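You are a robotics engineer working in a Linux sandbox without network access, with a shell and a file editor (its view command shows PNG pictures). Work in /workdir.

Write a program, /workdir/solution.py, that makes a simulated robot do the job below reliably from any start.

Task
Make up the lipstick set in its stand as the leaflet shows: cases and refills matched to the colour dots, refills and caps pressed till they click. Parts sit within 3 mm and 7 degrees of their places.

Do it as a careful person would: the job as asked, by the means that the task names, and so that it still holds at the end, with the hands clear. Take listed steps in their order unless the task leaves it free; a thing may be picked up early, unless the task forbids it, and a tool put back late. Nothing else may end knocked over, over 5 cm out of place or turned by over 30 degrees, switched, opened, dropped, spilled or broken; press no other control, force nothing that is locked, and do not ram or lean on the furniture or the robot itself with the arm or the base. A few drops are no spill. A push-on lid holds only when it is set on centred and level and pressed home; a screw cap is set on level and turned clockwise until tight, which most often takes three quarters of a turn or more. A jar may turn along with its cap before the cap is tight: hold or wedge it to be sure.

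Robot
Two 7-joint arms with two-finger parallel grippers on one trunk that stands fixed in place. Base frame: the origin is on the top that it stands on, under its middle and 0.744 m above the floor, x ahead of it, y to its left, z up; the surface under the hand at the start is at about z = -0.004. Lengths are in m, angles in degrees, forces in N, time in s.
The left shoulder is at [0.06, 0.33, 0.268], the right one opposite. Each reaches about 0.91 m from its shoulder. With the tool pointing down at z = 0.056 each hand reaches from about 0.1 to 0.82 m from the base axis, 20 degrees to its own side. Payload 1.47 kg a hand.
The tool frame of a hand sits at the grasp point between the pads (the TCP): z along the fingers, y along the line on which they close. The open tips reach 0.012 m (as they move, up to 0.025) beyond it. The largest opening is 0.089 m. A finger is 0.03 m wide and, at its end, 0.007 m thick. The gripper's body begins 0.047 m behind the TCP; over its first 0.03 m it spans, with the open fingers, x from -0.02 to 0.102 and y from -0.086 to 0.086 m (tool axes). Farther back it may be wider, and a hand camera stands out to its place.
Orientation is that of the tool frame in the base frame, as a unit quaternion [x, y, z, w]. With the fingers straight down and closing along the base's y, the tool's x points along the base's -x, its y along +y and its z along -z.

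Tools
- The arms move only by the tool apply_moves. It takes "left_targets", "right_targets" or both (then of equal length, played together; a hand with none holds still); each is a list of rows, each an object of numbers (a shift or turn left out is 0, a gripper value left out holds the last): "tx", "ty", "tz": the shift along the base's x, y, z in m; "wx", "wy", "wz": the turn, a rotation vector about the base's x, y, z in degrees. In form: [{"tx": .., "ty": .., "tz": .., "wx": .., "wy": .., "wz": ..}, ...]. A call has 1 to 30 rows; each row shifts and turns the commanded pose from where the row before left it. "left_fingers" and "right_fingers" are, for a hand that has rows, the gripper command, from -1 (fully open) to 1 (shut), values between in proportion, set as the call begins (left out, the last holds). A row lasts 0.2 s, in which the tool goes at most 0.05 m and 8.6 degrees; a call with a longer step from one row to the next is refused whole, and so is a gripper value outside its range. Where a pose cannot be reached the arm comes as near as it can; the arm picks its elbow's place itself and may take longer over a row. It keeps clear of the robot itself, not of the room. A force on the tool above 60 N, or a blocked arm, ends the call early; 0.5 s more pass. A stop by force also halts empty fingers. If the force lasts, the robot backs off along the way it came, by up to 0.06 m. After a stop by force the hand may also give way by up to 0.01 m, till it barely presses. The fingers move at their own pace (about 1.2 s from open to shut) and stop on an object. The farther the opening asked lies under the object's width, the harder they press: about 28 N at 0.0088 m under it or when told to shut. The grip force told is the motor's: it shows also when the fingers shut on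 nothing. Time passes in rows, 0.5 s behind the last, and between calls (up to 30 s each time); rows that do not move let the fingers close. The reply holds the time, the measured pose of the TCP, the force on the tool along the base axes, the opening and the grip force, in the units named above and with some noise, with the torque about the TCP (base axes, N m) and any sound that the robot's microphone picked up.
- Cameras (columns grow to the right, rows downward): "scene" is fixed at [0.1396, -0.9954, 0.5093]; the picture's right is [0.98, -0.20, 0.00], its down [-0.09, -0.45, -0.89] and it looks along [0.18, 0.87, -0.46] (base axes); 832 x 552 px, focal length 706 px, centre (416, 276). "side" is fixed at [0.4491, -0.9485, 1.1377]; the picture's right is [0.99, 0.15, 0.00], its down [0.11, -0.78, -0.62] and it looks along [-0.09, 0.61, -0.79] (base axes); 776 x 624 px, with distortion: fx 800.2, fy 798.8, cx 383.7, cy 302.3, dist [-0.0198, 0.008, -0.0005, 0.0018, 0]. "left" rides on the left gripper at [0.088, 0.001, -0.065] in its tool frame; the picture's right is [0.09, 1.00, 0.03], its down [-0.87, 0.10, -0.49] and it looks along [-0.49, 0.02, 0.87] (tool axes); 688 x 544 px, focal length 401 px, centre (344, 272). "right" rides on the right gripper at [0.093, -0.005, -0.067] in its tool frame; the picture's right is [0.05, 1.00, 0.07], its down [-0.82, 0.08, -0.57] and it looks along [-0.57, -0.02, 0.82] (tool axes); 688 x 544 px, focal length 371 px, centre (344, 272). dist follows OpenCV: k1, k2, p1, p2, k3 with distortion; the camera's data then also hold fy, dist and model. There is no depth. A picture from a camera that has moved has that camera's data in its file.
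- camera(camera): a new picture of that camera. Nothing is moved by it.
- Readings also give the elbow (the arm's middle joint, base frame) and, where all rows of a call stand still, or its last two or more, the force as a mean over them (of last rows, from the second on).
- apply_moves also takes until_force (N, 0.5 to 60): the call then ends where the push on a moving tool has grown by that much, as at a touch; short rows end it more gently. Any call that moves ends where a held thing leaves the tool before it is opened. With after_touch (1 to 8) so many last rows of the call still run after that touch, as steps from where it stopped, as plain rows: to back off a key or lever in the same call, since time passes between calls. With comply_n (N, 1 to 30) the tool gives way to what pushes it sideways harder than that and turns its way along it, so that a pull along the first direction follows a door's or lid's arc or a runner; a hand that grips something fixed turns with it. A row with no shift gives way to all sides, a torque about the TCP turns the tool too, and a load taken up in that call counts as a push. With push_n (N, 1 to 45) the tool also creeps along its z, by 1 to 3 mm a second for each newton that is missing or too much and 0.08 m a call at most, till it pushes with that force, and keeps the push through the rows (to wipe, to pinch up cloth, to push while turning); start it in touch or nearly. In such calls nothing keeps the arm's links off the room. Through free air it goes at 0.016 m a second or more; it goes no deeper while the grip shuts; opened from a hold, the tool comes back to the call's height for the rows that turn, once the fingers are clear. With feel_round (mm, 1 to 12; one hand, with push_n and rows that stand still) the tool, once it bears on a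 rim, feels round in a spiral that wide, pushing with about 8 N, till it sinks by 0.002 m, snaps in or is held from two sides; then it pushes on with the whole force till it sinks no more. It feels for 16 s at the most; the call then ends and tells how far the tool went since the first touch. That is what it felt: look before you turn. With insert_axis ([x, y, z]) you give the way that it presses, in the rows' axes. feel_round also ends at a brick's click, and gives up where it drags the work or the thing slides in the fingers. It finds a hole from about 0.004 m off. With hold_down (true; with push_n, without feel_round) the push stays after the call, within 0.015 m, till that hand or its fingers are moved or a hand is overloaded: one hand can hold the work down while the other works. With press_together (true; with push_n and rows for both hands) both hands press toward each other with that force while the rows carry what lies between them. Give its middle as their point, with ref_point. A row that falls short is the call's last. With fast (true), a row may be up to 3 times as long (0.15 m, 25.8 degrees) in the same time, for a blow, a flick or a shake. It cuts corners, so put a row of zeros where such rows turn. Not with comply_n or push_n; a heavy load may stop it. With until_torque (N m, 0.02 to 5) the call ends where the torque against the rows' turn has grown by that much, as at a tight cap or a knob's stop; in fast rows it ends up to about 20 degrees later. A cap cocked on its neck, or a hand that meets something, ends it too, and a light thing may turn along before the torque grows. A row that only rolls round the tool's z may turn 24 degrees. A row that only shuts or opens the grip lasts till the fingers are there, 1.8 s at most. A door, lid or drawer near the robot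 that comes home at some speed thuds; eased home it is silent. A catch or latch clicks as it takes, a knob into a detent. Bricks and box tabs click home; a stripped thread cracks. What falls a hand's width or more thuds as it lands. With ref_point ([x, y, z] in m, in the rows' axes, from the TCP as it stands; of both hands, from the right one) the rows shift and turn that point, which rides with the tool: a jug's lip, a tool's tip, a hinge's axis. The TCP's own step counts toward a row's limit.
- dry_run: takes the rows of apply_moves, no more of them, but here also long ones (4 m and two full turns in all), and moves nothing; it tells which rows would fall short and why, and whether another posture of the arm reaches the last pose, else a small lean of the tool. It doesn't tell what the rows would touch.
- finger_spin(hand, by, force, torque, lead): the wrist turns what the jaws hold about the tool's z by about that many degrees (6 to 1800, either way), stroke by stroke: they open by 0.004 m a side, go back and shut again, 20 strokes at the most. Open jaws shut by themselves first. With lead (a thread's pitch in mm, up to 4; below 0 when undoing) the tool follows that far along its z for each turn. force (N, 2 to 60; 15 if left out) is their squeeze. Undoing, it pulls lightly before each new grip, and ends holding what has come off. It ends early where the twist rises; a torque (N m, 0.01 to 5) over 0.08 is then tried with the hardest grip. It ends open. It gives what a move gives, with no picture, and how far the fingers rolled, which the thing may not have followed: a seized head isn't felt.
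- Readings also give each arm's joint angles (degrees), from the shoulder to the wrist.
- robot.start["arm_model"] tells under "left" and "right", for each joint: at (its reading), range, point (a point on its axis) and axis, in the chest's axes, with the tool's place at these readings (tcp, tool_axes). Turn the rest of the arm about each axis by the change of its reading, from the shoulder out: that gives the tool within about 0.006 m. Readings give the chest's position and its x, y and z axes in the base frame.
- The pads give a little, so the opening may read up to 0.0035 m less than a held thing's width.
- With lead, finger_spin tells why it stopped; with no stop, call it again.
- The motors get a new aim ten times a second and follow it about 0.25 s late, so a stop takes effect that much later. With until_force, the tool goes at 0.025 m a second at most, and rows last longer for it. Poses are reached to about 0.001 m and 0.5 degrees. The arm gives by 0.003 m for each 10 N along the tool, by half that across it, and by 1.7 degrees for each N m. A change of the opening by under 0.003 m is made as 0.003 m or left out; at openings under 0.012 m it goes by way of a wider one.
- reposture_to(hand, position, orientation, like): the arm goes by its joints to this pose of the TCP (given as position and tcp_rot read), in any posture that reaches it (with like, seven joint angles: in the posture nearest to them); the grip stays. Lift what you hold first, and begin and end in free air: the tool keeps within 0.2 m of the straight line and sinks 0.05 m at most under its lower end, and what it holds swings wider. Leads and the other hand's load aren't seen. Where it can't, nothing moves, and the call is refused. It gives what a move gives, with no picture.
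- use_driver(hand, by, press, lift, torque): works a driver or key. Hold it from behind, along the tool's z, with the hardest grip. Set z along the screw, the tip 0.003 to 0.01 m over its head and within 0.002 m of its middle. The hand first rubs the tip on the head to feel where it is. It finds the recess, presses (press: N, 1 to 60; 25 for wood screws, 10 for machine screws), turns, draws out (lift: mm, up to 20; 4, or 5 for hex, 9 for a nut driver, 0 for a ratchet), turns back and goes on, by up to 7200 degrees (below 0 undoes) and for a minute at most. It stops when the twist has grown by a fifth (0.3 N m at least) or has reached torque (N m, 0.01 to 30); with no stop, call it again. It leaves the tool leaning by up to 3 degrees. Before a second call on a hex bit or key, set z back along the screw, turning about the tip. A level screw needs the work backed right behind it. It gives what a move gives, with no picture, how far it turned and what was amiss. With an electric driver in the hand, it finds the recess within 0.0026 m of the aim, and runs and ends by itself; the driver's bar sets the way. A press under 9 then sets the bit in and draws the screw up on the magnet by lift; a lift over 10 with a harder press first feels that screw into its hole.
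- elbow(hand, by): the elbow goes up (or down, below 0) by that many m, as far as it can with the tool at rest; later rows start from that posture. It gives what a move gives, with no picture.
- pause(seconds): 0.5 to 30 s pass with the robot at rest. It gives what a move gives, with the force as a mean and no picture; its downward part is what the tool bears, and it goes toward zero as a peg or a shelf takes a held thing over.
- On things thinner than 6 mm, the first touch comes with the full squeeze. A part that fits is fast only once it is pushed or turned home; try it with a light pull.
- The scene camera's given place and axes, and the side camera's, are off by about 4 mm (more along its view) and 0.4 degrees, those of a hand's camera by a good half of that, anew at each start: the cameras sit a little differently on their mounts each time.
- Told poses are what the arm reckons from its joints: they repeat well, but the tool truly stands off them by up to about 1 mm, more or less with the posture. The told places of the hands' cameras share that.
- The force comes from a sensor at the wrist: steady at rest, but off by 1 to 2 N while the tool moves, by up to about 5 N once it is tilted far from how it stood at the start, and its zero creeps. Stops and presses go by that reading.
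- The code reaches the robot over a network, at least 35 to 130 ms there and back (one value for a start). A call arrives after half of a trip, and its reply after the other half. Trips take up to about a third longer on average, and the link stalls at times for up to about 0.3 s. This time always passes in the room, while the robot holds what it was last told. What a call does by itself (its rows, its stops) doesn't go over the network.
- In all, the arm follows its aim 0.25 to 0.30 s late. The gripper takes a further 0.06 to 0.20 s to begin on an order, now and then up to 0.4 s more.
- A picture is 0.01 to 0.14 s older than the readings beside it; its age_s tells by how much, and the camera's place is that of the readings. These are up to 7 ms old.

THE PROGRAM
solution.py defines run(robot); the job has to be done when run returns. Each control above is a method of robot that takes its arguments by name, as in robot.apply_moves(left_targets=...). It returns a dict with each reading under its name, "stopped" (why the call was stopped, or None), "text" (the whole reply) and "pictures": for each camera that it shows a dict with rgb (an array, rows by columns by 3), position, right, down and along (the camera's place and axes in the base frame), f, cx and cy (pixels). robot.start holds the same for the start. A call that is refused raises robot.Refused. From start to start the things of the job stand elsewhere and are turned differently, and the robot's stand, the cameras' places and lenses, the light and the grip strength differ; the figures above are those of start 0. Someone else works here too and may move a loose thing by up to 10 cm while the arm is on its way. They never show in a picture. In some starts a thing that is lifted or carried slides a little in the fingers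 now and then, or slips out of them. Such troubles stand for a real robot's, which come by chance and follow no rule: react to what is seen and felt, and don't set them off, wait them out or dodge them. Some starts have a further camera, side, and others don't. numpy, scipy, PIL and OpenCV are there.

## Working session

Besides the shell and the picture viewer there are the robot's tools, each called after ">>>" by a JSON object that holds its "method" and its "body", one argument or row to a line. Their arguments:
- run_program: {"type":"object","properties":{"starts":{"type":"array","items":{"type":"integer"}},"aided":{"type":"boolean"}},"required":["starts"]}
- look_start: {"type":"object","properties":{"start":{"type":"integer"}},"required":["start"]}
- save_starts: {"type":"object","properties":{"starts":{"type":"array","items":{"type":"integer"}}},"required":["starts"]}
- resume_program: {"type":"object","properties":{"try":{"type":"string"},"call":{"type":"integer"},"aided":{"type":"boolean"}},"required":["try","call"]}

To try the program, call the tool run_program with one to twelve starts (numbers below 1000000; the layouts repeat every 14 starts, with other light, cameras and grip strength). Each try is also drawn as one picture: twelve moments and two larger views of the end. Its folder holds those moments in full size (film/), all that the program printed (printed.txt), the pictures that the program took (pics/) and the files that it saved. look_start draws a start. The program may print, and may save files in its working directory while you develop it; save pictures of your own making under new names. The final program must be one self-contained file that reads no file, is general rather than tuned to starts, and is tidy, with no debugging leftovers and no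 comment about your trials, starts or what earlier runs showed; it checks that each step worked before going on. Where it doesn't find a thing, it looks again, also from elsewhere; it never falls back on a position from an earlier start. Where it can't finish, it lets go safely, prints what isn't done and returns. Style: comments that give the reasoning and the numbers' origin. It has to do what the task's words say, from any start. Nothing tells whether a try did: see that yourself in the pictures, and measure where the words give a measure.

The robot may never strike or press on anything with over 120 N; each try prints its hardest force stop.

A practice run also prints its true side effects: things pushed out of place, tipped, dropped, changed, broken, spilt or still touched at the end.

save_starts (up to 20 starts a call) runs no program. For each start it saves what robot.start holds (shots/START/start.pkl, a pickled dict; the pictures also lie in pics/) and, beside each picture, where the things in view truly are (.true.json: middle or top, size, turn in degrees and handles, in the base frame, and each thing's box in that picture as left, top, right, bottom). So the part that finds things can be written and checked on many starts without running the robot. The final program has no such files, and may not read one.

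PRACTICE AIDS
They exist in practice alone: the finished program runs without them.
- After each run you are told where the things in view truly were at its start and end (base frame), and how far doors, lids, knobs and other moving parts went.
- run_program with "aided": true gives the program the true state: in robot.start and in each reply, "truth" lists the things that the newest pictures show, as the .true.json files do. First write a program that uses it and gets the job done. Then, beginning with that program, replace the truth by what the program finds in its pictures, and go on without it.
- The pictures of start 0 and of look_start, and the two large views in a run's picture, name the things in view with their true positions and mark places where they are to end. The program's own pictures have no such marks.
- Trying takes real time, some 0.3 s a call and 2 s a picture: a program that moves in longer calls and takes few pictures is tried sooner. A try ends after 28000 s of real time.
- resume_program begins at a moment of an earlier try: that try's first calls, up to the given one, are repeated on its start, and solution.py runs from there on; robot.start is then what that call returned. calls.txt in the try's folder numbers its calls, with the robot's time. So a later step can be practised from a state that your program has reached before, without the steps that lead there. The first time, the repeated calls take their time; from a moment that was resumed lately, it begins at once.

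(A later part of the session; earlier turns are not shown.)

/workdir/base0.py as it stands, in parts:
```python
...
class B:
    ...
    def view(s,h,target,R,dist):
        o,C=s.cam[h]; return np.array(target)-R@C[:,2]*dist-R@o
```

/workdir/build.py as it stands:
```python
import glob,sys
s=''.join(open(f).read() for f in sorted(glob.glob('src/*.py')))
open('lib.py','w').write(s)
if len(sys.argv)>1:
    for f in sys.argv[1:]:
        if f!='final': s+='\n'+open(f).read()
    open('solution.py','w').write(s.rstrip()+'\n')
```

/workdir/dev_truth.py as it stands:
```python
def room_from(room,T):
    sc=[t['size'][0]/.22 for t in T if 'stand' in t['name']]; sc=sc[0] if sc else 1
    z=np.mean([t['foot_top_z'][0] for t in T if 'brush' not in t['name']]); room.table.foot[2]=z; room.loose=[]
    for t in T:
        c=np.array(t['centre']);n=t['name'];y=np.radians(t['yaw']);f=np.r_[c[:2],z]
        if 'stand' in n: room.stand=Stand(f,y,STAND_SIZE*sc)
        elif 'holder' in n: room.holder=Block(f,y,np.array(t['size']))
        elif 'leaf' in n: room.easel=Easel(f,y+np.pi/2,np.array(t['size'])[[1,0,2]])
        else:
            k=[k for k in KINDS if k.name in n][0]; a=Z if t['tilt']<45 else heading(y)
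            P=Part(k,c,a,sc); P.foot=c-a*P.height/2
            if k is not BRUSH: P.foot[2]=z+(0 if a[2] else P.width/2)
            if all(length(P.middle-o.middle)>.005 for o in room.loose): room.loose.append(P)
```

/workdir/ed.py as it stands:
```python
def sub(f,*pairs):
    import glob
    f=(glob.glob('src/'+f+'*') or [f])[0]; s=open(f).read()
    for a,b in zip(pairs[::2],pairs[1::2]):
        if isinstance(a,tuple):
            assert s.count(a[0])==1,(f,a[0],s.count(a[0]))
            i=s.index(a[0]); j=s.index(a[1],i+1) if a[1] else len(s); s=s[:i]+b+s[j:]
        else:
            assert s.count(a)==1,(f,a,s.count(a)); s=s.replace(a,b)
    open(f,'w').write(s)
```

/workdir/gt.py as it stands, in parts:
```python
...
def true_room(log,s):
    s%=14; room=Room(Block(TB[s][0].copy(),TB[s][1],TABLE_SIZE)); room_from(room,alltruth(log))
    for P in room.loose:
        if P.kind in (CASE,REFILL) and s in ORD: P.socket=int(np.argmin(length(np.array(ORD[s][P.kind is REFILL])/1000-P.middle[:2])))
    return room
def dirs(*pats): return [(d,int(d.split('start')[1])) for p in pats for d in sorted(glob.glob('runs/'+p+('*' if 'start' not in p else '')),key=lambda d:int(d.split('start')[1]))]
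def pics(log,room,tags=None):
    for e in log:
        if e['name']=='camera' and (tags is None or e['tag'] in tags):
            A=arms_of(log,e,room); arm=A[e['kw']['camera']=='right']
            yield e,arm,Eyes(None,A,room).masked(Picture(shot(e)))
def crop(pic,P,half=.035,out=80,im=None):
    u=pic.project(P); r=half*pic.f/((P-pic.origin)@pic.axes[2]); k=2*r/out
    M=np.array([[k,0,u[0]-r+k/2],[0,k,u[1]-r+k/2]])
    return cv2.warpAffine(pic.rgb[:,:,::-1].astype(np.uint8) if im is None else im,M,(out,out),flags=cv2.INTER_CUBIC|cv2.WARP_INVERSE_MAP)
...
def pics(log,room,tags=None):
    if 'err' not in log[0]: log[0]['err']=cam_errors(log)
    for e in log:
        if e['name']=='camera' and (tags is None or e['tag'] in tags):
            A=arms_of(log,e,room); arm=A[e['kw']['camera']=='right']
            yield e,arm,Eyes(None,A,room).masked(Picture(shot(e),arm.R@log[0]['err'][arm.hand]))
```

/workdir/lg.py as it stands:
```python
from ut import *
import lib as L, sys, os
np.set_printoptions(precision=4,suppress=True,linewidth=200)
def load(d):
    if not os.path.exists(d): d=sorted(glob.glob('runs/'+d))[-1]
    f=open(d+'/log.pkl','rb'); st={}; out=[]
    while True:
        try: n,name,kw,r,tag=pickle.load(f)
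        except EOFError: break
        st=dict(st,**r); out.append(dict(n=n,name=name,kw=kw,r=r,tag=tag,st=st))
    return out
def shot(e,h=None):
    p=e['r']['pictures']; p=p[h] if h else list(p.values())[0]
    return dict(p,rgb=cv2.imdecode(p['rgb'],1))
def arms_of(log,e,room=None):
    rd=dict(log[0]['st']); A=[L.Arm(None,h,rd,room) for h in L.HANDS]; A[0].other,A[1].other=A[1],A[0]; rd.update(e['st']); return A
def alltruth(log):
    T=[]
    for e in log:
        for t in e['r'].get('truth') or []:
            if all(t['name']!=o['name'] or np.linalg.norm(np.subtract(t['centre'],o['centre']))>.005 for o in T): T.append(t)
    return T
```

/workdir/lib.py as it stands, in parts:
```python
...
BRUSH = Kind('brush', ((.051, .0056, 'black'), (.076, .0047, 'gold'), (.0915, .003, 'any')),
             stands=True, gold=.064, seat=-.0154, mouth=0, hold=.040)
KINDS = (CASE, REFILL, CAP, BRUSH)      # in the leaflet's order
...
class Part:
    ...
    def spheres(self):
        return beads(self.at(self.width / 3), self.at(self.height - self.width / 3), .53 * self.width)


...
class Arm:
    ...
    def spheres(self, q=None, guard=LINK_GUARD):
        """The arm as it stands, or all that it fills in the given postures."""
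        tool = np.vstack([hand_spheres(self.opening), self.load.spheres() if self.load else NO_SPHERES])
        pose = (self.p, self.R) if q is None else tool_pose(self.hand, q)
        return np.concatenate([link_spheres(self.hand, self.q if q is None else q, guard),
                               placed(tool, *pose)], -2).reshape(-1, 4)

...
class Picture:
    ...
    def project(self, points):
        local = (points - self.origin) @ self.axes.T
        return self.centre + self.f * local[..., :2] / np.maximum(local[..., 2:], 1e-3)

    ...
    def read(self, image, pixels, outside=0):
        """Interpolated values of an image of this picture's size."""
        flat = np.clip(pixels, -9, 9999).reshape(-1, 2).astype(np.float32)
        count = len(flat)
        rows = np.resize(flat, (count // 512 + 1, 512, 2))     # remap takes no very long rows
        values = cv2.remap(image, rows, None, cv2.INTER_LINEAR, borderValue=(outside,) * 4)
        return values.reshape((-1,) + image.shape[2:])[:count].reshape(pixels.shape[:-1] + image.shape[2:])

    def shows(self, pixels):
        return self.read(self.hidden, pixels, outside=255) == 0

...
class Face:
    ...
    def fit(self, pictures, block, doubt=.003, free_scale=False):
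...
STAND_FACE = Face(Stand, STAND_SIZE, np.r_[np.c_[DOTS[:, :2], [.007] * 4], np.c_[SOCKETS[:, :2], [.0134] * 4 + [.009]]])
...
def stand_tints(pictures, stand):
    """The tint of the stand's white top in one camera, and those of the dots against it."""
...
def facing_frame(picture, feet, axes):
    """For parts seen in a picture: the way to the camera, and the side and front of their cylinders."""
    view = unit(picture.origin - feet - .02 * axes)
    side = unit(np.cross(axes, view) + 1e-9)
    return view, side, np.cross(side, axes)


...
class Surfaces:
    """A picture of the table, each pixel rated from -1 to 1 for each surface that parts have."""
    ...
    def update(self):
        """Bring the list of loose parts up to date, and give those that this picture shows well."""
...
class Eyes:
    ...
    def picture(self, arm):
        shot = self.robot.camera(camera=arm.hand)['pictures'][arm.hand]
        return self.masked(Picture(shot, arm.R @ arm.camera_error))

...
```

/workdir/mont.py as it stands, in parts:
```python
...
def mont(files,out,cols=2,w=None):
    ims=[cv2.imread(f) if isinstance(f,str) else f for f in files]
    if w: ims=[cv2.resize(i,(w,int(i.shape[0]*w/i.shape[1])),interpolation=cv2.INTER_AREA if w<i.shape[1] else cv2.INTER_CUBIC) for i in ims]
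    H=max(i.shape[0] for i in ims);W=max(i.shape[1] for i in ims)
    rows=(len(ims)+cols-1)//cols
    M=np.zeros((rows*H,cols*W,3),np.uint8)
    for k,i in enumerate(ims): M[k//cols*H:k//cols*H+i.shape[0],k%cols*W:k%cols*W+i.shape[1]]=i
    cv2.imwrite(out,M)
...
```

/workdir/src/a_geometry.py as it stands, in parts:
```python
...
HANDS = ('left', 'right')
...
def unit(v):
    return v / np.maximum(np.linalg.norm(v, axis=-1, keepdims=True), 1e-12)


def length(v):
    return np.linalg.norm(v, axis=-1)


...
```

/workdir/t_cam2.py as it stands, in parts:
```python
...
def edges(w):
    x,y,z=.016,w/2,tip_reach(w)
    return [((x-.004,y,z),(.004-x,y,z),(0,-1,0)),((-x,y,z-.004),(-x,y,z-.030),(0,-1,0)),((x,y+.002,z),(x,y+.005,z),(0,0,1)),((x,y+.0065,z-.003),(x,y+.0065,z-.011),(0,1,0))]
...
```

View /workdir/v/a.png

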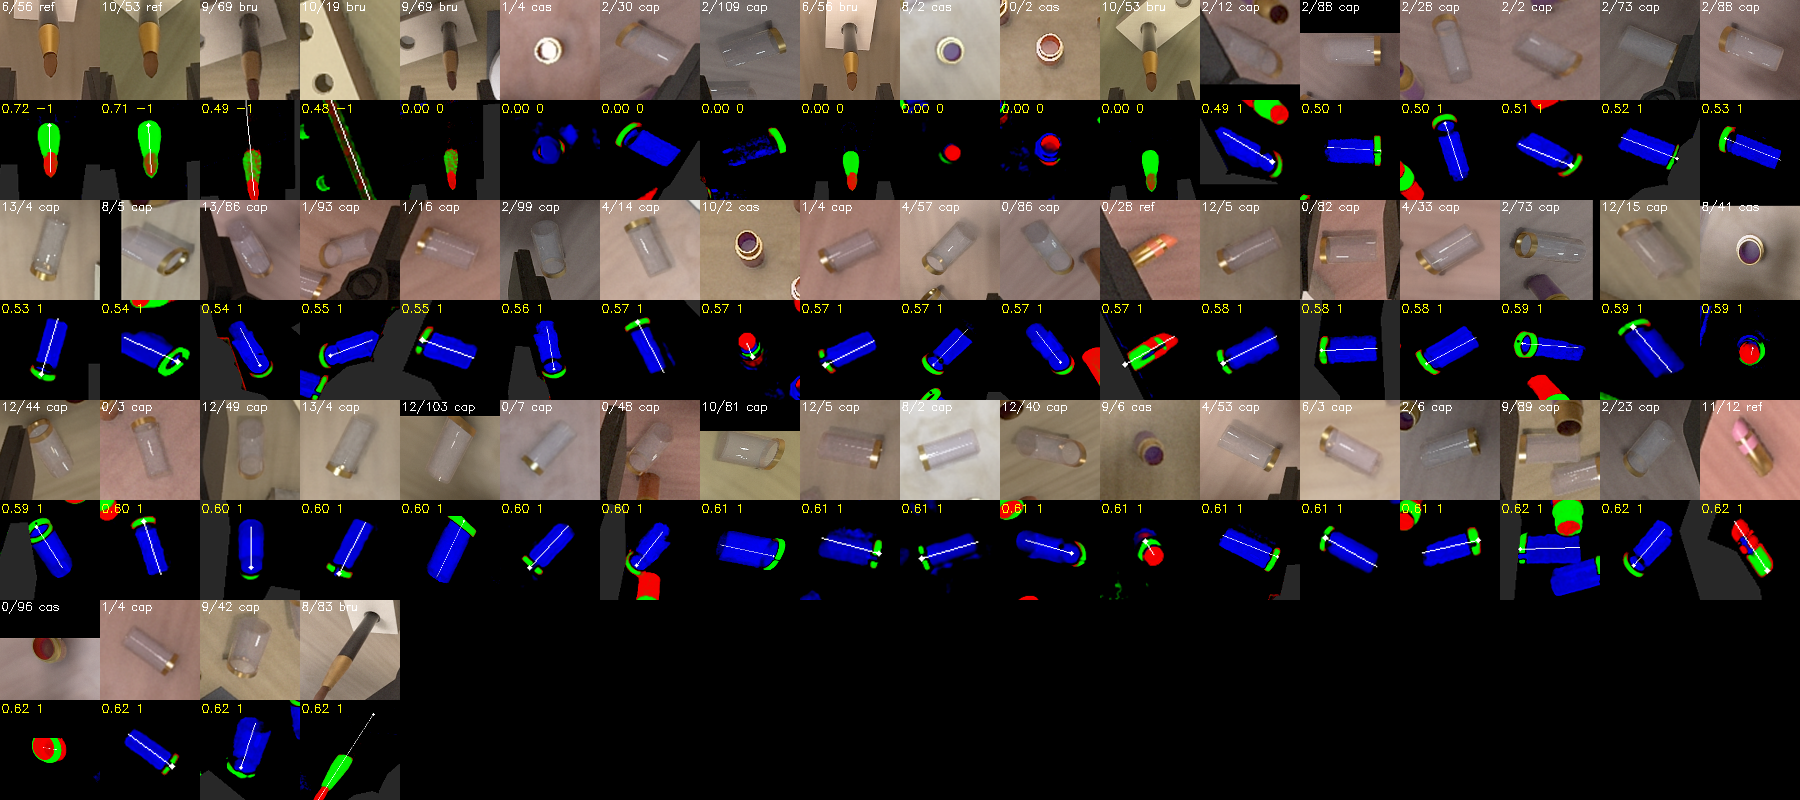

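```bash
cd /workdir && cat > t_v.py <<'E'
from gt import *
ims=[]
def rect(p,T,res=.0002):
    v,side,front=[a[0] for a in facing_frame(p,T.foot[None],T.axis[None])]
    U,V=np.meshgrid(np.arange(-.014,.014,res),np.arange(.1,-.008,-res)); u=p.project(T.foot+T.scale*(U[...,None]*side+V[...,None]*T.axis))
    im=gam(p.read(p.rgb,u)[:,:,::-1]).copy(); s0=0
    for e,r,_ in T.kind.zones:
        cv2.rectangle(im,(int((.014-r)/res),int((.1-s0)/res)),(int((.014+r)/res),int((.1-e)/res)),(0,255,0),1); s0=e
    cv2.putText(im,str(int(np.degrees(np.arccos(v@T.axis)))),(2,14),0,.5,(255,255,255)); return im
for d,s in dirs('014','017'):
    log=load(d); room=true_room(log,s); B=[p for p in room.loose if p.kind is BRUSH][0]; B.foot[2]-=.001
    for e,a,p in pics(log,room):
        v=p.origin-B.middle
        if p.shows(p.project(B.spheres()[:,:3])).all() and unit(v)[2]<.86 and length(v)<.33: ims.append((unit(v)[2],rect(p,B)))
ims.sort(key=lambda x:x[0]); mont([i for _,i in ims[:13]],'v/a.png',13)
E
python t_v.py
```

```text
(no output)
```

View /workdir/v/a.png

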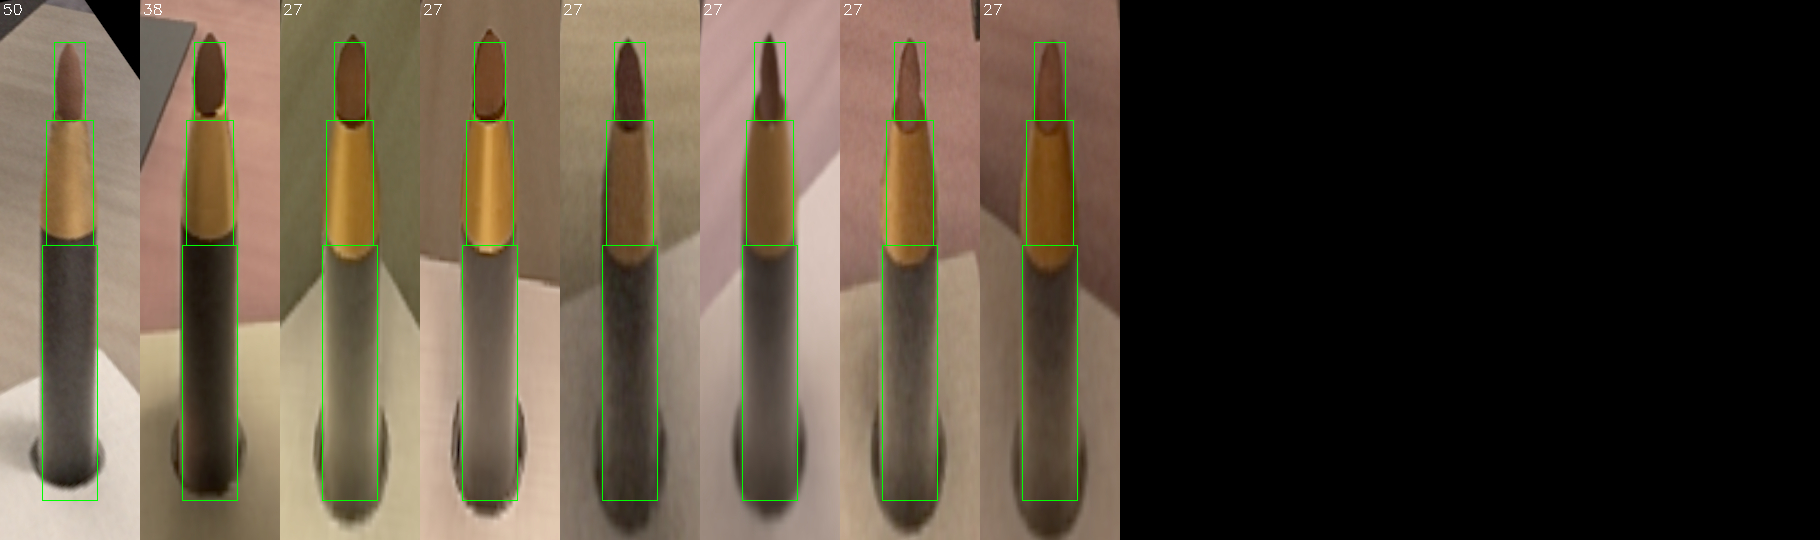

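```bash
cd /workdir && python - <<'E'
import ed
ed.sub('b_',"((.051, .0056, 'black'), (.076, .0047, 'gold'), (.0915, .003, 'any'))","((.057, .0056, 'black'), (.068, .0053, 'gold'), (.079, .0038, 'gold'),\n                       (.0905, .002, 'any'))","gold=.064","gold=.067")
ed.sub('f2',"match * np.sqrt(areas) / .025","match * np.sqrt(areas) * picture.f * self.pixel / .025 / length(\n            feet + kind.gold * axes - picture.origin)",
("def outline_contrast","    view, side, front"),'''def outline(picture, kind, scale, feet, axes):
    """Points on the edges of a part for many poses, and the directions across those edges."""
''',"""    outward = np.cross(np.hstack([along, np.cross(Z, arc) @ basis]), view[:, None])
""","""    return points, np.cross(np.hstack([along, np.cross(Z, arc) @ basis]), view[:, None])


def outline_contrast(picture, kind, scale, feet, axes, reaches):
    \"\"\"How clearly each of those points shows, from 0 to 1, and which are in view.\"\"\"
    points, outward = outline(picture, kind, scale, feet, axes)
""")
E
python build.py; cat >> gt.py <<'E'
def overlay(p,T,half=.032,out=300,others=()):
    u=p.project(T.middle); r=half*p.f/((T.middle-p.origin)@p.axes[2]); k=2*r/out
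    im=gam(crop(p,T.middle,half,out)).copy()
    for Q,col in [(o,(255,128,0)) for o in others]+[(T,(0,255,0))]:
        px=p.project(outline(p,Q.kind,Q.scale,Q.foot[None],Q.axis[None])[0][0])
        for q,sh in zip((px-u+r)/k-.5,p.shows(px)): cv2.circle(im,tuple((q*16).astype(int)),14,col if sh else (0,0,160),-1,cv2.LINE_AA,4)
    return im
E
cat > t_v.py <<'E'
from gt import *
ims={k:[] for k in KINDS}
for d,s in dirs('017_start6','017_start10','017_start13','014_start9'):
    log=load(d); room=true_room(log,s); P=list(pics(log,room)); W={};C=0
    room.stand=STAND_FACE.fit([p for e,a,p in P if e['tag']=='stand'],room.stand); dz=room.stand.foot[2]-room.level; print(dz)
    for T in room.loose+[room.table,room.holder]: T.foot[2]+=dz
    for h in HANDS: W[h],c=stand_tints([p for e,a,p in P if e['tag']=='stand' and a.hand==h],room.stand); C=C+c/2
    for e,a,p in P[10:]:
        for f in Surfaces(p,W[a.hand],C,replace(room,loose=[])).update():
            if length(f.middle-p.origin)<.22: ims[f.kind].append(overlay(p,f,.032+.012*(f.kind is BRUSH)))
mont(sum([ims[k][::max(1,len(ims[k])//6)][:6] for k in KINDS],[]),'v/a.png',6)
E
python t_v.py
```

```text
-0.00104994152207482
-0.0003021635917425311
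-0.0015731633734376808
-0.0021301987370122323
```

View /workdir/v/a.png

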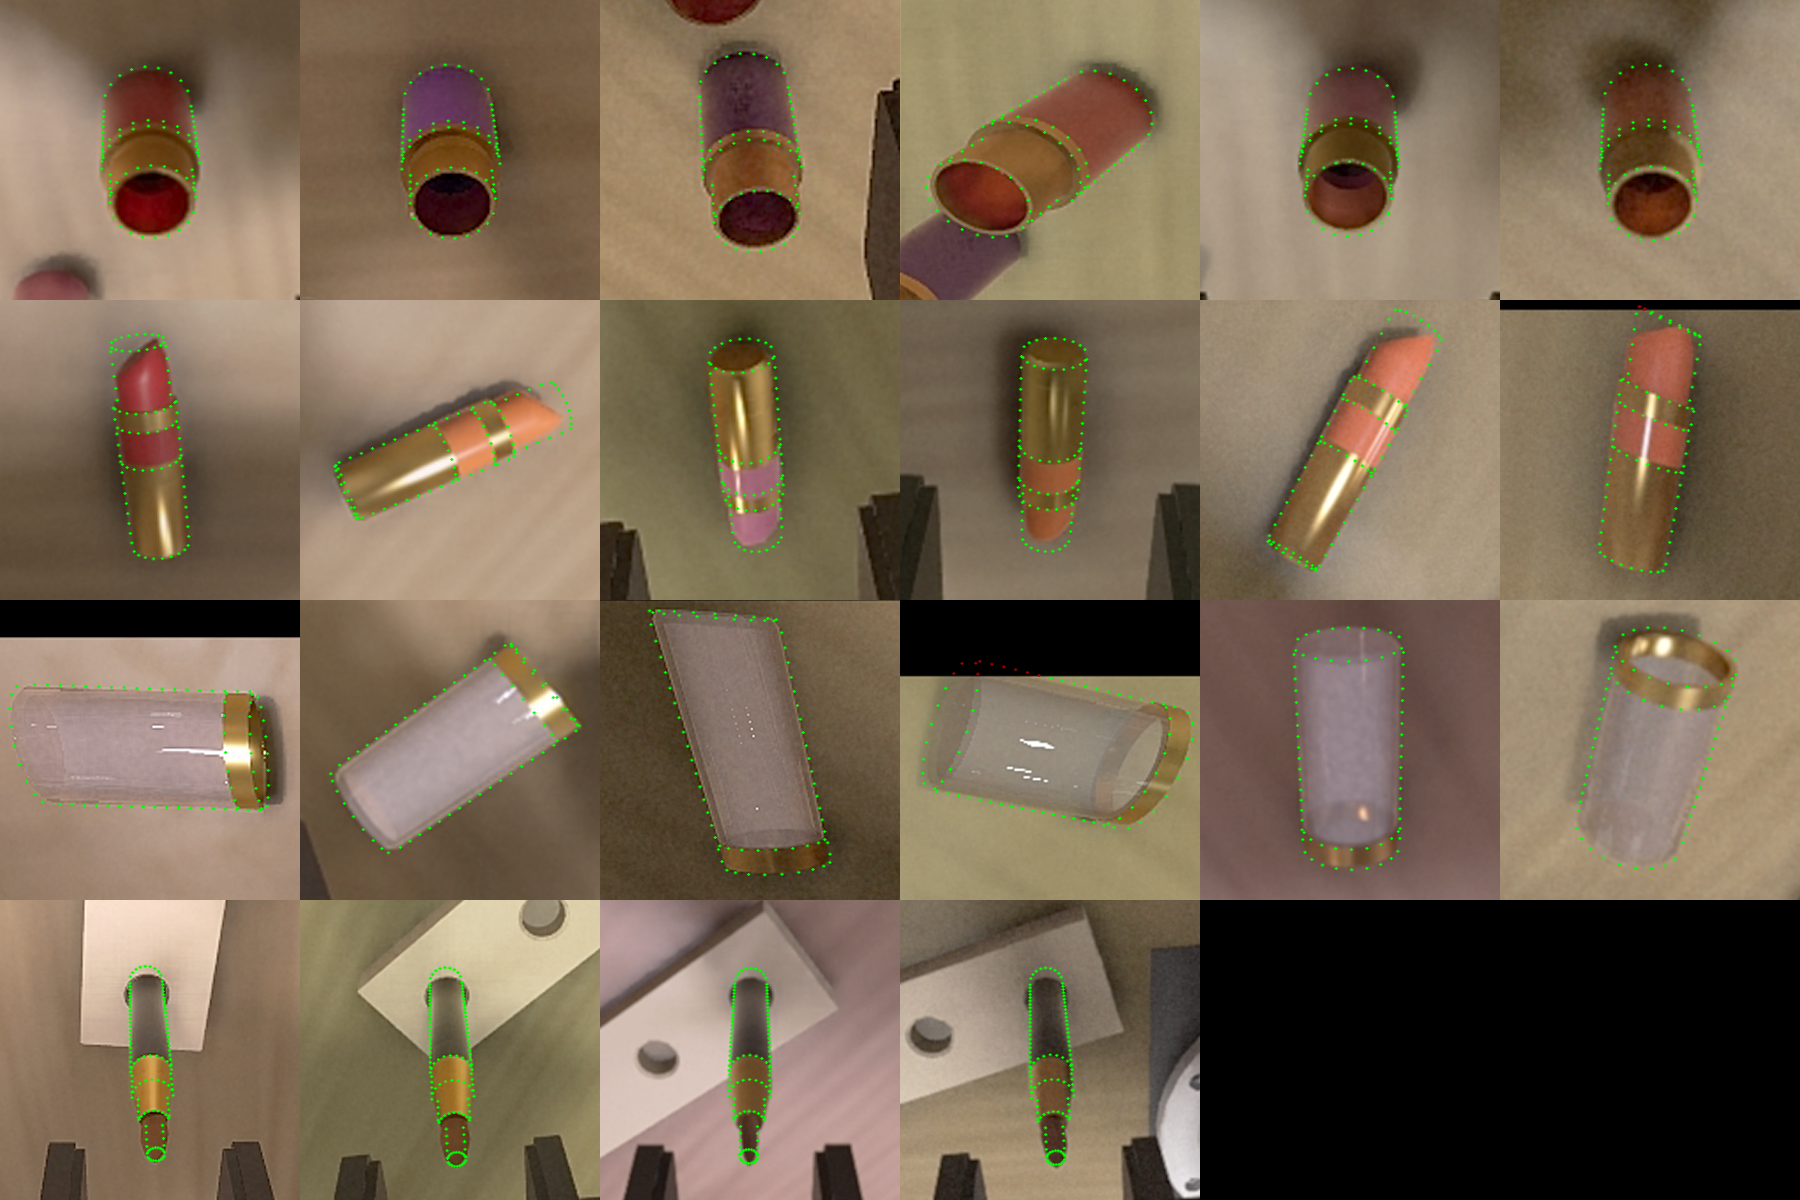

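```bash
cd /workdir && python - <<'E'
import ed
ed.sub('b_',"(.005, .0108, 'gold')","(.0043, .0108, 'gold')","(.0255, .0100, 'colour'), (.028, .0100, 'gold'), (.040, .0082, 'gold')","(.026, .0100, 'colour'), (.0283, .0100, 'gold'), (.0402, .0082, 'gold')")
E
ls runs; for r in runs/00[6-9]_* runs/01[0-3]_*; do echo "## $r"; wc $r/printed.txt; done; cut -c1-210 runs/007_start3/printed.txt | tail -60
```

```text
002_start0
004_start0
005_start3
006_start3
007_start3
008_start3
009_start3
010_start3
011_start3
012_start3
013_start3
014_start0
014_start9
015_start5
016_start5
017_start1
017_start10
017_start11
017_start12
017_start13
017_start2
017_start4
017_start6
017_start7
017_start8
## runs/006_start3
  33  598 2916 runs/006_start3/printed.txt
## runs/007_start3
  29  548 2707 runs/007_start3/printed.txt
## runs/008_start3
  31  503 2591 runs/008_start3/printed.txt
## runs/009_start3
  24  441 2226 runs/009_start3/printed.txt
## runs/010_start3
  23  426 2068 runs/010_start3/printed.txt
## runs/011_start3
  31  460 2488 runs/011_start3/printed.txt
## runs/012_start3
  25  344 1856 runs/012_start3/printed.txt
## runs/013_start3
  22  364 1827 runs/013_start3/printed.txt
step l [0.2763 0.1547 0.0709] err [ 0.6 -0.4  0.9] 0.2 F [-1.9, 2.3, 19.0] w 0.0125 28.0 
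step l [0.2766 0.1546 0.0707] err [ 0.9 -0.5  1.7] 0.2 F [-2.7, 2.6, 21.2] w 0.0125 27.7 
step l [0.2772 0.1541 0.0702] err [ 1.5 -1.   2.2] 0.3 F [-2.7, 2.1, 22.3] w 0.0125 27.7 
step l [0.2774 0.1542 0.0687] err [ 1.7 -0.9  1.7] 0.5 F [-1.9, 2.2, 22.6] w 0.0125 27.4 ['heard: snap']
step l [0.2774 0.1542 0.0687] err [ 1.7 -0.9  2.7] 0.5 F [-2.0, 2.4, 22.9] w 0.0125 27.8 
step l [0.2777 0.154  0.0679] err [ 2.  -1.1  2.9] 0.5 F [-2.3, 2.5, 24.2] w 0.0125 27.3 
step l [0.2777 0.1539 0.0672] err [ 2.  -1.2  3.2] 0.4 F [-2.6, 2.4, 24.9] w 0.0125 28.3 
step l [0.2781 0.1539 0.0661] err [ 2.4 -1.2  3.1] 0.4 F [-2.5, 2.2, 25.1] w 0.0125 28.8 
step l [0.278  0.1537 0.0652] err [ 2.3 -1.4  3.2] 0.4 F [-2.7, 2.4, 25.5] w 0.0125 28.4 
grip l [0.2782 0.1535 0.066 ] err [ 2.5 -1.6  4. ] 0.4 F [0.1, -0.1, -0.2] w 0.03 0.1 
rp [ 19. -24. -26. 160. -15.  43. -96.] [-0.  0.  0. -0.  0.  0.  0.] 
grip l [0.3598 0.358  0.0191] err [-0.8  0.5 -0.4] 0.5 F [-0.1, -0.2, 0.0] w 0.0213 27.8 
rp [  54.  -46.  -23.  162.   32.   39. -168.] [ 1. -1. -1.  0. -2. -1.  1.] 
grip r [ 0.2996 -0.0721  0.2521] err [ 0.1 -0.1  0. ] 0.1 F [-2.7, -1.1, 2.1] w 0.036 0.0 
rp [  48.  -25.   -7.  161.   70.   32. -108.] [ 1. -0. -1.  0. -0. -0. -0.] 
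grip r [ 0.3008 -0.0153  0.1953] err [ 0.8  0.1 -0.1] 0.1 F [-3.0, 0.4, 3.8] w 0.0213 27.3 
grip l [0.3007 0.0329 0.1729] err [0.7 0.2 0.2] 0.2 F [-0.2, 0.1, -0.4] w 0.036 0.0 
rp [ 84.  17. -20. 109.   7.  55. -78.] [-3. -0.  4. -0. -1.  0.  1.] 
above r [0.2784 0.1534 0.1251] err [ 0.4 -0.3 -0.3] 0.5 F [0.2, -0.1, 0.3] w 0.0213 27.9 
in r [0.2784 0.1534 0.0897] err [ 0.4 -0.3 24.3] 0.5 F [-0.1, 0.2, 1.3] w 0.0213 27.7 ["stopped in row 15 (right hand): the force on the tool changed by as much as was asked; the commanded pose now lies on the 
step r [0.2785 0.1537 0.0896] err [0.1 0.3 1.9] 0.2 F [0.1, 0.1, 3.3] w 0.0213 28.1 
step r [0.2783 0.1538 0.0894] err [-0.1  0.4  3.7] 0.3 F [-0.5, -0.5, 6.8] w 0.0213 27.6 
step r [0.2784 0.1545 0.0892] err [0.  1.1 5.5] 0.3 F [-0.8, -2.0, 10.2] w 0.0213 28.5 
step r [0.2785 0.1556 0.0891] err [0.1 2.2 7.4] 0.3 F [-0.9, -2.4, 13.0] w 0.0213 27.9 
step r [0.279  0.1561 0.089 ] err [0.6 2.7 9.3] 0.6 F [-1.7, -2.2, 15.4] w 0.0213 27.5 
step r [0.2791 0.1565 0.0889] err [ 0.7  3.1 11.2] 0.6 F [-1.4, -2.6, 17.3] w 0.0213 27.7 
step r [0.2783 0.1543 0.0783] err [-0.1  0.9  2.6] 0.0 F [0.2, -0.6, 5.9] w 0.0213 27.7 
step r [0.2783 0.1545 0.0782] err [-0.1  1.1  4.5] 0.1 F [-0.3, -1.7, 9.5] w 0.0213 28.0 
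grip r [0.2781 0.1545 0.0784] err [-0.3  1.1  4.7] 0.0 F [0.1, -0.2, 0.6] w 0.036 0.0 
```

```bash
cd /workdir && for r in runs/00[89]_* runs/01[0-2]_*; do echo "## $r"; cut -c1-190 $r/printed.txt | head -24; done; cat t_feas.py
```

```text
## runs/008_start3
(0, 0) [-0.3  0.6] [ 0.   0.4 -8.8] [0.2, -0.2, 0.5] False
(0, -0.5) [ 0.1 -0.7] [-0.6 -0.7 -9. ] [0.3, 0.0, 0.3] False
(0, -1) [ 0.2 -0.8] [ 0.  -0.6 -4.4] [0.0, 0.0, 0.8] True
(0, -1.5) [ 0.1 -2.4] [ 0.4 -1.8 -4.4] [0.1, 0.0, 1.3] True
(0, 0) [-1.2  0.8] [-0.9  0.  -8.7] [0.5, 0.2, 0.4] False
(0, 0.5) [-0.2  0.5] [ 0.   0.3 -9.6] [-0.1, -0.2, 0.3] False
(0, 1) [-0.6  1.3] [-0.4  1.6 -8.7] [0.0, -0.2, 0.3] False
(0, 1.5) [0.6 1.1] [ 0.2  1.1 -9.1] [0.3, 0.1, 0.6] False
(0, 0) [1.  0.5] [ 0.7  0.5 -8.7] [0.1, -0.1, 0.2] False
(-0.5, 0) [-0.6 -0.5] [-0.3  0.1 -8.8] [0.1, -0.3, 0.6] False
(-1, 0) [-0.7 -0.4] [-1.   0.1 -8.9] [0.1, -0.1, 0.6] False
(-1.5, 0) [-2.   0.1] [-1.6 -0.2 -9.3] [0.1, 0.1, 0.2] False
(-2, 0) [-2.1  0.4] [-2.   0.5 -8.7] [0.2, 0.0, 0.5] False
(0, 0) [-0.2  0.1] [-0.3  0.  -8.8] [0.2, 0.2, 0.3] False
(0.5, 0) [ 1.  -0.3] [ 0.2 -0.1 -9.3] [0.2, 0.0, 0.5] False
(1, 0) [1.5 0.5] [ 1.6  0.2 -4.3] [0.2, -0.2, 0.7] True
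feel r [0.2772 0.1528 0.0844] err [-2.5 -1.9 -5.2] 0.8 F [0.2, -0.2, 1.5] w 0.0213 27.7 ['the right tool went since the first touch: [-0.0029, -0.0025, -0.005]', 'stopped in row 3 (right han
stopped in row 3 (right hand): it sank and bears again, or is held from two sides; the commanded pose is now the measured one 176.1
up r [0.277  0.1527 0.0937] err [-0.2 -0.1 -0.3] 0.0 F [0.2, 0.1, -0.1] w 0.0213 28.2 
feel r [0.2788 0.1578 0.0784] err [ 0.9  1.6 -6.6] 0.5 F [-0.5, 0.0, 8.0] w 0.0213 27.7 ['the right tool went since the first touch: [0.0001, 0.0006, -0.0002]']
chest axes: [[1.0, 0.0, 0.0001], [0.0, 1.0, 0.0], [-0.0001, 0.0, 1.0]] 198.7
step r [0.279  0.158  0.0783] err [0.2 0.2 1.9] 0.2 F [-1.1, -1.5, 11.3] w 0.0213 27.5 
step r [0.2799 0.1588 0.0781] err [1.1 1.  3.7] 0.0 F [-1.1, -1.5, 14.1] w 0.0213 27.4 
step r [0.2801 0.1591 0.078 ] err [1.3 1.3 5.6] 0.1 F [-1.0, -1.6, 16.6] w 0.0213 27.4 
## runs/009_start3
grip r [0.2811 0.1627 0.0745] err [-0.1 -0.2  0.1] 0.0 F [0.0, -0.3, 0.0] w 0.034 0.0 
up r [0.2788 0.1556 0.0929] err [ -2.3  -7.1 -21.6] 1.1 F [0.4, 0.0, 0.7] w 0.034 0.1 
grip r [0.278  0.1555 0.0933] err [-0.8 -0.1  0.4] 0.4 F [0.0, -0.3, 0.7] w 0.0213 27.4 
over r [0.2815 0.162  0.1047] err [ 0.  -1.  -0.3] 0.6 F [0.1, -0.1, -0.3] w 0.0213 28.5 
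touch r [0.2816 0.1625 0.0996] err [ 0.1 -0.5 14.6] 0.5 F [0.1, -0.1, -0.1] w 0.0213 27.4 ["stopped in row 5 (right hand): the force on the tool changed by as much as was asked; the commande
step r [0.2814 0.1626 0.0988] err [-0.2  0.1  1.2] 0.2 F [0.2, -1.4, 2.8] w 0.0213 28.4 
step r [0.2819 0.1628 0.0984] err [0.3 0.3 2.8] 0.2 F [-0.2, -1.5, 5.1] w 0.0213 27.8 
step r [0.2819 0.1634 0.0983] err [0.3 0.9 4.7] 0.0 F [0.0, -1.7, 6.9] w 0.0213 28.0 
step r [0.282  0.1647 0.0982] err [0.4 2.2 6.6] 0.2 F [-0.4, -2.4, 10.4] w 0.0213 27.5 
step r [0.2824 0.1655 0.0979] err [0.8 3.  8.3] 0.2 F [-0.6, -1.9, 12.9] w 0.0213 27.7 
step r [0.2822 0.1654 0.0974] err [0.6 2.9 9.8] 0.1 F [-1.0, -3.0, 15.8] w 0.0213 27.5 
step r [0.2823 0.1661 0.0972] err [ 0.7  3.6 11.6] 0.3 F [-1.1, -2.8, 17.4] w 0.0213 28.0 
step r [0.2825 0.1662 0.0969] err [ 0.9  3.7 13.3] 0.3 F [-1.6, -3.4, 20.4] w 0.0213 28.2 
step r [0.283  0.1675 0.0963] err [ 1.4  5.  14.7] 0.5 F [-1.5, -2.6, 22.9] w 0.0213 27.6 
step r [0.283  0.1676 0.0959] err [ 1.4  5.1 16.3] 0.5 F [-1.5, -3.2, 24.4] w 0.0213 28.2 
step r [0.2832 0.1683 0.0951] err [ 1.6  5.8 17.5] 0.6 F [-1.4, -3.3, 26.7] w 0.0213 28.2 
step r [0.2833 0.1685 0.0947] err [ 1.7  6.  19.1] 0.7 F [-1.4, -3.3, 28.2] w 0.0213 28.2 
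step r [0.2836 0.169  0.0945] err [ 2.   6.5 20.9] 0.6 F [-2.1, -4.5, 31.4] w 0.0213 28.0 
step r [0.2836 0.1691 0.094 ] err [ 2.   6.6 22.4] 0.8 F [-2.5, -4.3, 32.7] w 0.0213 28.1 
step r [0.2836 0.1699 0.0928] err [ 2.   7.4 23.2] 0.9 F [-2.3, -4.3, 33.6] w 0.0213 28.6 
step r [0.2835 0.1705 0.0921] err [ 1.9  8.  24.5] 1.0 F [-2.2, -4.4, 35.6] w 0.0213 27.5 
[]
step r [0.284  0.1713 0.0924] err [ 2.4  8.8 26.8] 1.2 F [-2.2, -4.4, 38.4] w 0.0213 27.8 
up r [0.2808 0.1631 0.1159] err [-0.8  0.6  0.3] 0.0 F [0.1, -0.1, 0.0] w 0.0213 27.9 
## runs/010_start3
unload r [0.2792 0.1572 0.0743] err [ 0.4 -0.6 -2.1] 0.7 F [0.5, 0.8, 5.7] w 0.0213 28.0 
grip r [0.2793 0.1572 0.0744] err [ 0.5 -0.6 -2. ] 0.7 F [0.4, -0.2, 0.5] w 0.034 0.0 
up r [0.2786 0.1553 0.1104] err [-0.2 -2.5 -6. ] 1.2 F [0.1, -0.3, 0.0] w 0.034 0.2 
grip r [0.2784 0.1554 0.1109] err [-0.2  0.1  0.5] 0.1 F [0.2, -0.3, 0.1] w 0.0 21.9 
over r [0.2789 0.1593 0.1057] err [-0.6  0.3  0.7] 0.3 F [0.1, -0.3, 0.3] w 0.0 22.3 
touch r [0.2796 0.1597 0.0976] err [ 0.1  0.7 12.6] 0.3 F [0.0, -0.2, 0.7] w 0.0 22.1 ["stopped in row 7 (right hand): the force on the tool changed by as much as was asked; the commanded po
step r [0.2799 0.1604 0.0974] err [0.3 0.7 2.8] 0.2 F [-0.1, -0.6, 4.8] w 0.0 22.4 
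step r [0.2803 0.1613 0.0974] err [0.7 1.6 5.8] 0.4 F [-0.1, -1.0, 8.8] w 0.0 21.5 
step r [0.281  0.1624 0.0972] err [1.4 2.7 8.6] 0.6 F [0.4, -1.1, 13.0] w 0.0 21.6 
step r [0.2814 0.1627 0.0971] err [ 1.8  3.  11.5] 0.8 F [-0.1, -1.7, 17.2] w 0.0 22.0 
step r [0.2821 0.164  0.0971] err [ 2.5  4.3 14.5] 0.9 F [-0.2, -1.9, 20.1] w 0.0 22.3 
step r [0.2828 0.1647 0.097 ] err [ 3.2  5.  17.4] 1.1 F [0.3, -2.2, 23.9] w 0.0 21.8 
step r [0.2837 0.1651 0.0968] err [ 4.1  5.4 20.2] 1.2 F [-0.5, -4.1, 28.8] w 0.0 21.7 
step r [0.2838 0.1665 0.0971] err [ 4.2  6.8 23.5] 1.5 F [-0.5, -3.8, 32.6] w 0.0 21.6 
step r [0.2844 0.1678 0.0967] err [ 4.8  8.1 26.1] 1.8 F [-0.9, -4.4, 36.9] w 0.0 21.8 
step r [0.2849 0.1691 0.0969] err [ 5.3  9.4 29.3] 1.9 F [-1.3, -4.9, 40.8] w 0.0 22.1 
step r [0.285  0.1692 0.0968] err [ 5.4  9.5 32.2] 2.1 F [-2.3, -5.7, 45.2] w 0.0 21.9 
step r [0.2857 0.1712 0.0968] err [ 6.1 11.5 35.2] 2.3 F [-2.0, -4.8, 49.0] w 0.0 21.9 
step r [0.2859 0.1715 0.0968] err [ 6.3 11.8 38.2] 2.5 F [-2.0, -7.2, 54.3] w 0.0 21.5 
[]
up r [0.2788 0.1592 0.1286] err [-0.8 -0.5  0. ] 0.0 F [0.3, -0.2, 0.2] w 0.0 21.7 
grip r [0.2789 0.1592 0.1286] err [-0.7 -0.5  0. ] 0.0 F [0.4, -0.2, 0.1] w 0.05 0.1 
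rp [  56.   19.    4.  125. -112.    9.  -60.] [-1.  0.  1.  0. -0.  0. -0.] 
## runs/011_start3
[0.2776 0.1547 0.0786] False [('case', 0.02, 0), (' cap', 0.051, 1), ('fill', 0.044, 0)]
press1 r [0.2778 0.1548 0.0785] err [0.2 0.1 0.9] 0.0 F [0.2, -0.3, 2.9] w 0.0213 27.4 
pull r [0.2773 0.155  0.0836] err [-0.3  0.3 -0. ] 0.0 F [0.2, 0.1, 0.4] w 0.0213 27.8 
[('case', 0.02, 0), (' cap', 0.056, 1), ('fill', 0.044, 0)]
press2 r [0.2775 0.1554 0.0783] err [-0.1  0.7  1.7] 0.3 F [0.5, 0.3, 3.4] w 0.0213 27.8 
pull r [0.2773 0.1546 0.0831] err [-0.3 -0.1 -0.5] 0.0 F [0.1, -0.2, 0.0] w 0.0213 28.5 
[('case', 0.02, 0), (' cap', 0.055, 1), ('fill', 0.044, 0)]
press3 r [0.2774 0.156  0.0785] err [-0.2  1.3  2.9] 0.2 F [-0.5, -1.0, 5.5] w 0.0213 27.7 
pull r [0.277  0.1544 0.0833] err [-0.6 -0.3 -0.3] 0.0 F [-0.1, 0.3, 0.1] w 0.0213 28.3 
[('case', 0.02, 0), (' cap', 0.056, 1), ('fill', 0.044, 0)]
press4 r [0.2782 0.1556 0.0782] err [0.6 0.9 3.6] 0.2 F [-0.5, -1.7, 7.5] w 0.0213 27.9 
pull r [0.2773 0.1547 0.0839] err [-0.3  0.   0.3] 0.0 F [0.1, 0.1, 0.2] w 0.0213 27.9 
[('case', 0.02, 0), (' cap', 0.056, 1), ('fill', 0.044, 0)]
press6 r [0.2778 0.1561 0.0783] err [0.2 1.4 5.7] 0.2 F [-0.7, -1.9, 10.7] w 0.0213 28.8 
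pull r [0.2765 0.155  0.0839] err [-1.1  0.3  0.3] 0.0 F [0.2, -0.2, 0.3] w 0.0213 27.8 
[('case', 0.02, 0), (' cap', 0.056, 1), ('fill', 0.044, 0)]
press8 r [0.2784 0.157  0.0782] err [0.8 2.3 7.6] 0.2 F [-1.0, -2.3, 13.4] w 0.0213 27.4 
pull r [0.2773 0.1548 0.0843] err [-0.3  0.1  0.7] 0.0 F [0.1, 0.3, 0.4] w 0.0213 27.3 
[('case', 0.021, 1), (' cap', 0.057, 0), ('fill', 0.044, 1)]
press10 r [0.2786 0.158  0.078 ] err [1.  3.3 9.4] 0.4 F [-0.9, -2.5, 16.5] w 0.0213 27.9 
pull r [0.2771 0.1547 0.0839] err [-0.5  0.   0.3] 0.0 F [0.2, 0.1, 0.0] w 0.0213 27.4 
[('case', 0.02, 1), (' cap', 0.056, 0), ('fill', 0.044, 1)]
press12 r [0.2787 0.1582 0.0783] err [ 1.1  3.5 11.7] 0.5 F [-1.0, -2.5, 17.6] w 0.0213 28.3 
pull r [0.277  0.1545 0.0836] err [-0.6 -0.2 -0. ] 0.1 F [0.1, 0.1, 0.3] w 0.0213 28.2 
## runs/012_start3
[0.2736 0.1572 0.0716] False [('case', 0.02, 0), ('fill', 0.045, 0)]
press1 l [0.2738 0.1571 0.0716] err [ 0.2 -0.1  1. ] 0.0 F [-0.6, 0.3, 2.8] w 0.0125 27.9 
pull l [0.2736 0.1575 0.0764] err [ 0.   0.3 -0.2] 0.0 F [-0.8, -0.1, -0.3] w 0.0125 28.1 
[('case', 0.02, 0), ('fill', 0.051, 0)]
press2 l [0.2743 0.1567 0.0712] err [ 0.7 -0.5  1.6] 0.0 F [-1.3, 1.0, 5.2] w 0.0125 28.1 
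pull l [0.2732 0.1569 0.0757] err [-0.4 -0.3 -0.9] 0.0 F [-0.1, -0.1, 0.0] w 0.0125 28.0 
[('case', 0.02, 0), ('fill', 0.049, 0)]
press3 l [0.2748 0.1563 0.0713] err [ 1.2 -0.9  2.7] 0.1 F [-1.0, 1.4, 7.5] w 0.0125 28.3 
pull l [0.273  0.1574 0.0764] err [-0.6  0.2 -0.2] 0.1 F [-0.1, -0.3, -0.1] w 0.0125 28.0 
[('case', 0.02, 0), ('fill', 0.05, 0)]
press4 l [0.2747 0.1561 0.0713] err [ 1.1 -1.1  3.7] 0.3 F [-1.1, 1.6, 9.6] w 0.0125 27.7 
pull l [0.2742 0.1566 0.0762] err [ 0.6 -0.6 -0.4] 0.0 F [-0.2, -0.2, 0.0] w 0.0125 27.4 
[('case', 0.02, 0), ('fill', 0.05, 0)]
press6 l [0.275  0.1559 0.0712] err [ 1.4 -1.3  5.6] 0.2 F [-1.4, 1.6, 12.1] w 0.0125 27.7 
pull l [0.2733 0.1571 0.0765] err [-0.3 -0.1 -0.1] 0.1 F [-0.1, -0.2, -0.3] w 0.0125 27.6 
[('case', 0.02, 0), ('fill', 0.05, 0)]
press8 l [0.2767 0.1549 0.0711] err [ 3.1 -2.3  7.5] 0.5 F [-2.5, 1.5, 18.4] w 0.0125 27.5 
pull l [0.2732 0.1573 0.0761] err [-0.4  0.1 -0.5] 0.0 F [0.0, 0.4, -0.1] w 0.0125 28.2 
[('case', 0.02, 1), ('fill', 0.05, 2)]
press10 l [0.2767 0.1546 0.0704] err [ 3.1 -2.6  8.8] 0.5 F [-3.0, 1.9, 21.3] w 0.0125 27.4 
pull l [0.2736 0.1569 0.0762] err [ 0.  -0.3 -0.4] 0.0 F [0.1, -0.1, -0.2] w 0.0125 28.3 
[('case', 0.02, 0), ('fill', 0.05, 4)]
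press12 l [0.2772 0.1541 0.0691] err [ 3.6 -3.1  9.5] 0.7 F [-2.3, 2.4, 23.1] w 0.0125 28.1 ['heard: snap']
pull l [0.2732 0.1573 0.0769] err [-0.4  0.1  0.3] 0.1 F [0.0, -0.2, -0.3] w 0.0125 27.8 
from lg import *
import time
from lib import *
exec(open('dev_truth.py').read())
TB=pickle.load(open('tables.pkl','rb'))
def mkroom(s):
    log=load('01[47]_start%d'%s); room=L.Room(L.Block(TB[s][0],TB[s][1],L.TABLE_SIZE)); room_from(room,alltruth(log)); return room,log
if __name__=='__main__':
  for s in map(int,sys.argv[1:]):
    room,log=mkroom(s); t0=time.time()
    q0={h:np.radians(log[0]['st'][h+'_joint angles']) for h in L.HANDS}
    o=[]
    for P in room.loose:
        r=[]
        for g in (ready_grasps,makeshift_grasps):
            for h in L.HANDS:
                for play in (.016,.008):
                    S=L.Space(room,h,P.width+play,without=[P.foot])
                    w=next(S.ways(q0[h],g(P)),None)
                    if w:
                        R=w.poses[0][1]; r.append(f"{h[0]}{'' if g is ready_grasps else '*'}{'' if play>.01 else 't'}{w.cost:.1f}"+f"/{np.degrees(np.arcsin(R[2,0])):.0f}/{np.degrees(np.arcsin(R[:,1]@P.axis)):.0f}g{S.gaps(w.postures).min(0)[4]*1000:.0f}"); break
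            if r: break
        if g is not ready_grasps or len(r)==1 and float(r[0].split('/')[0].lstrip('lrt'))>1.5: o.append(P.kind.name[:3]+str(P.middle.round(2)[:2])+':'+(','.join(r) or 'NONE'))
    print(s,' '.join(o),f'{time.time()-t0:.0f}s')
    room.seated=[(k,i) for k in L.KINDS[:3] for i in range(4)]; o=[]; room.loose=[]
    for k,i in [(k,i) for k in (L.REFILL,) for i in range(4)]+[(L.BRUSH,4)]:
        P=room.stand.home(k,i); r=[]
        for h in L.HANDS:
            w=next(L.Space(room,h,P.width+.01,without=[P.foot]).ways(q0[h],L.insertions(room.stand,L.held_by_head(P),i)),None)
            if not w or w.cost>1.2: o.append(f'{i}{h[0]}{w and round(w.cost,1)}')
    if o: print('    ins',o)
```

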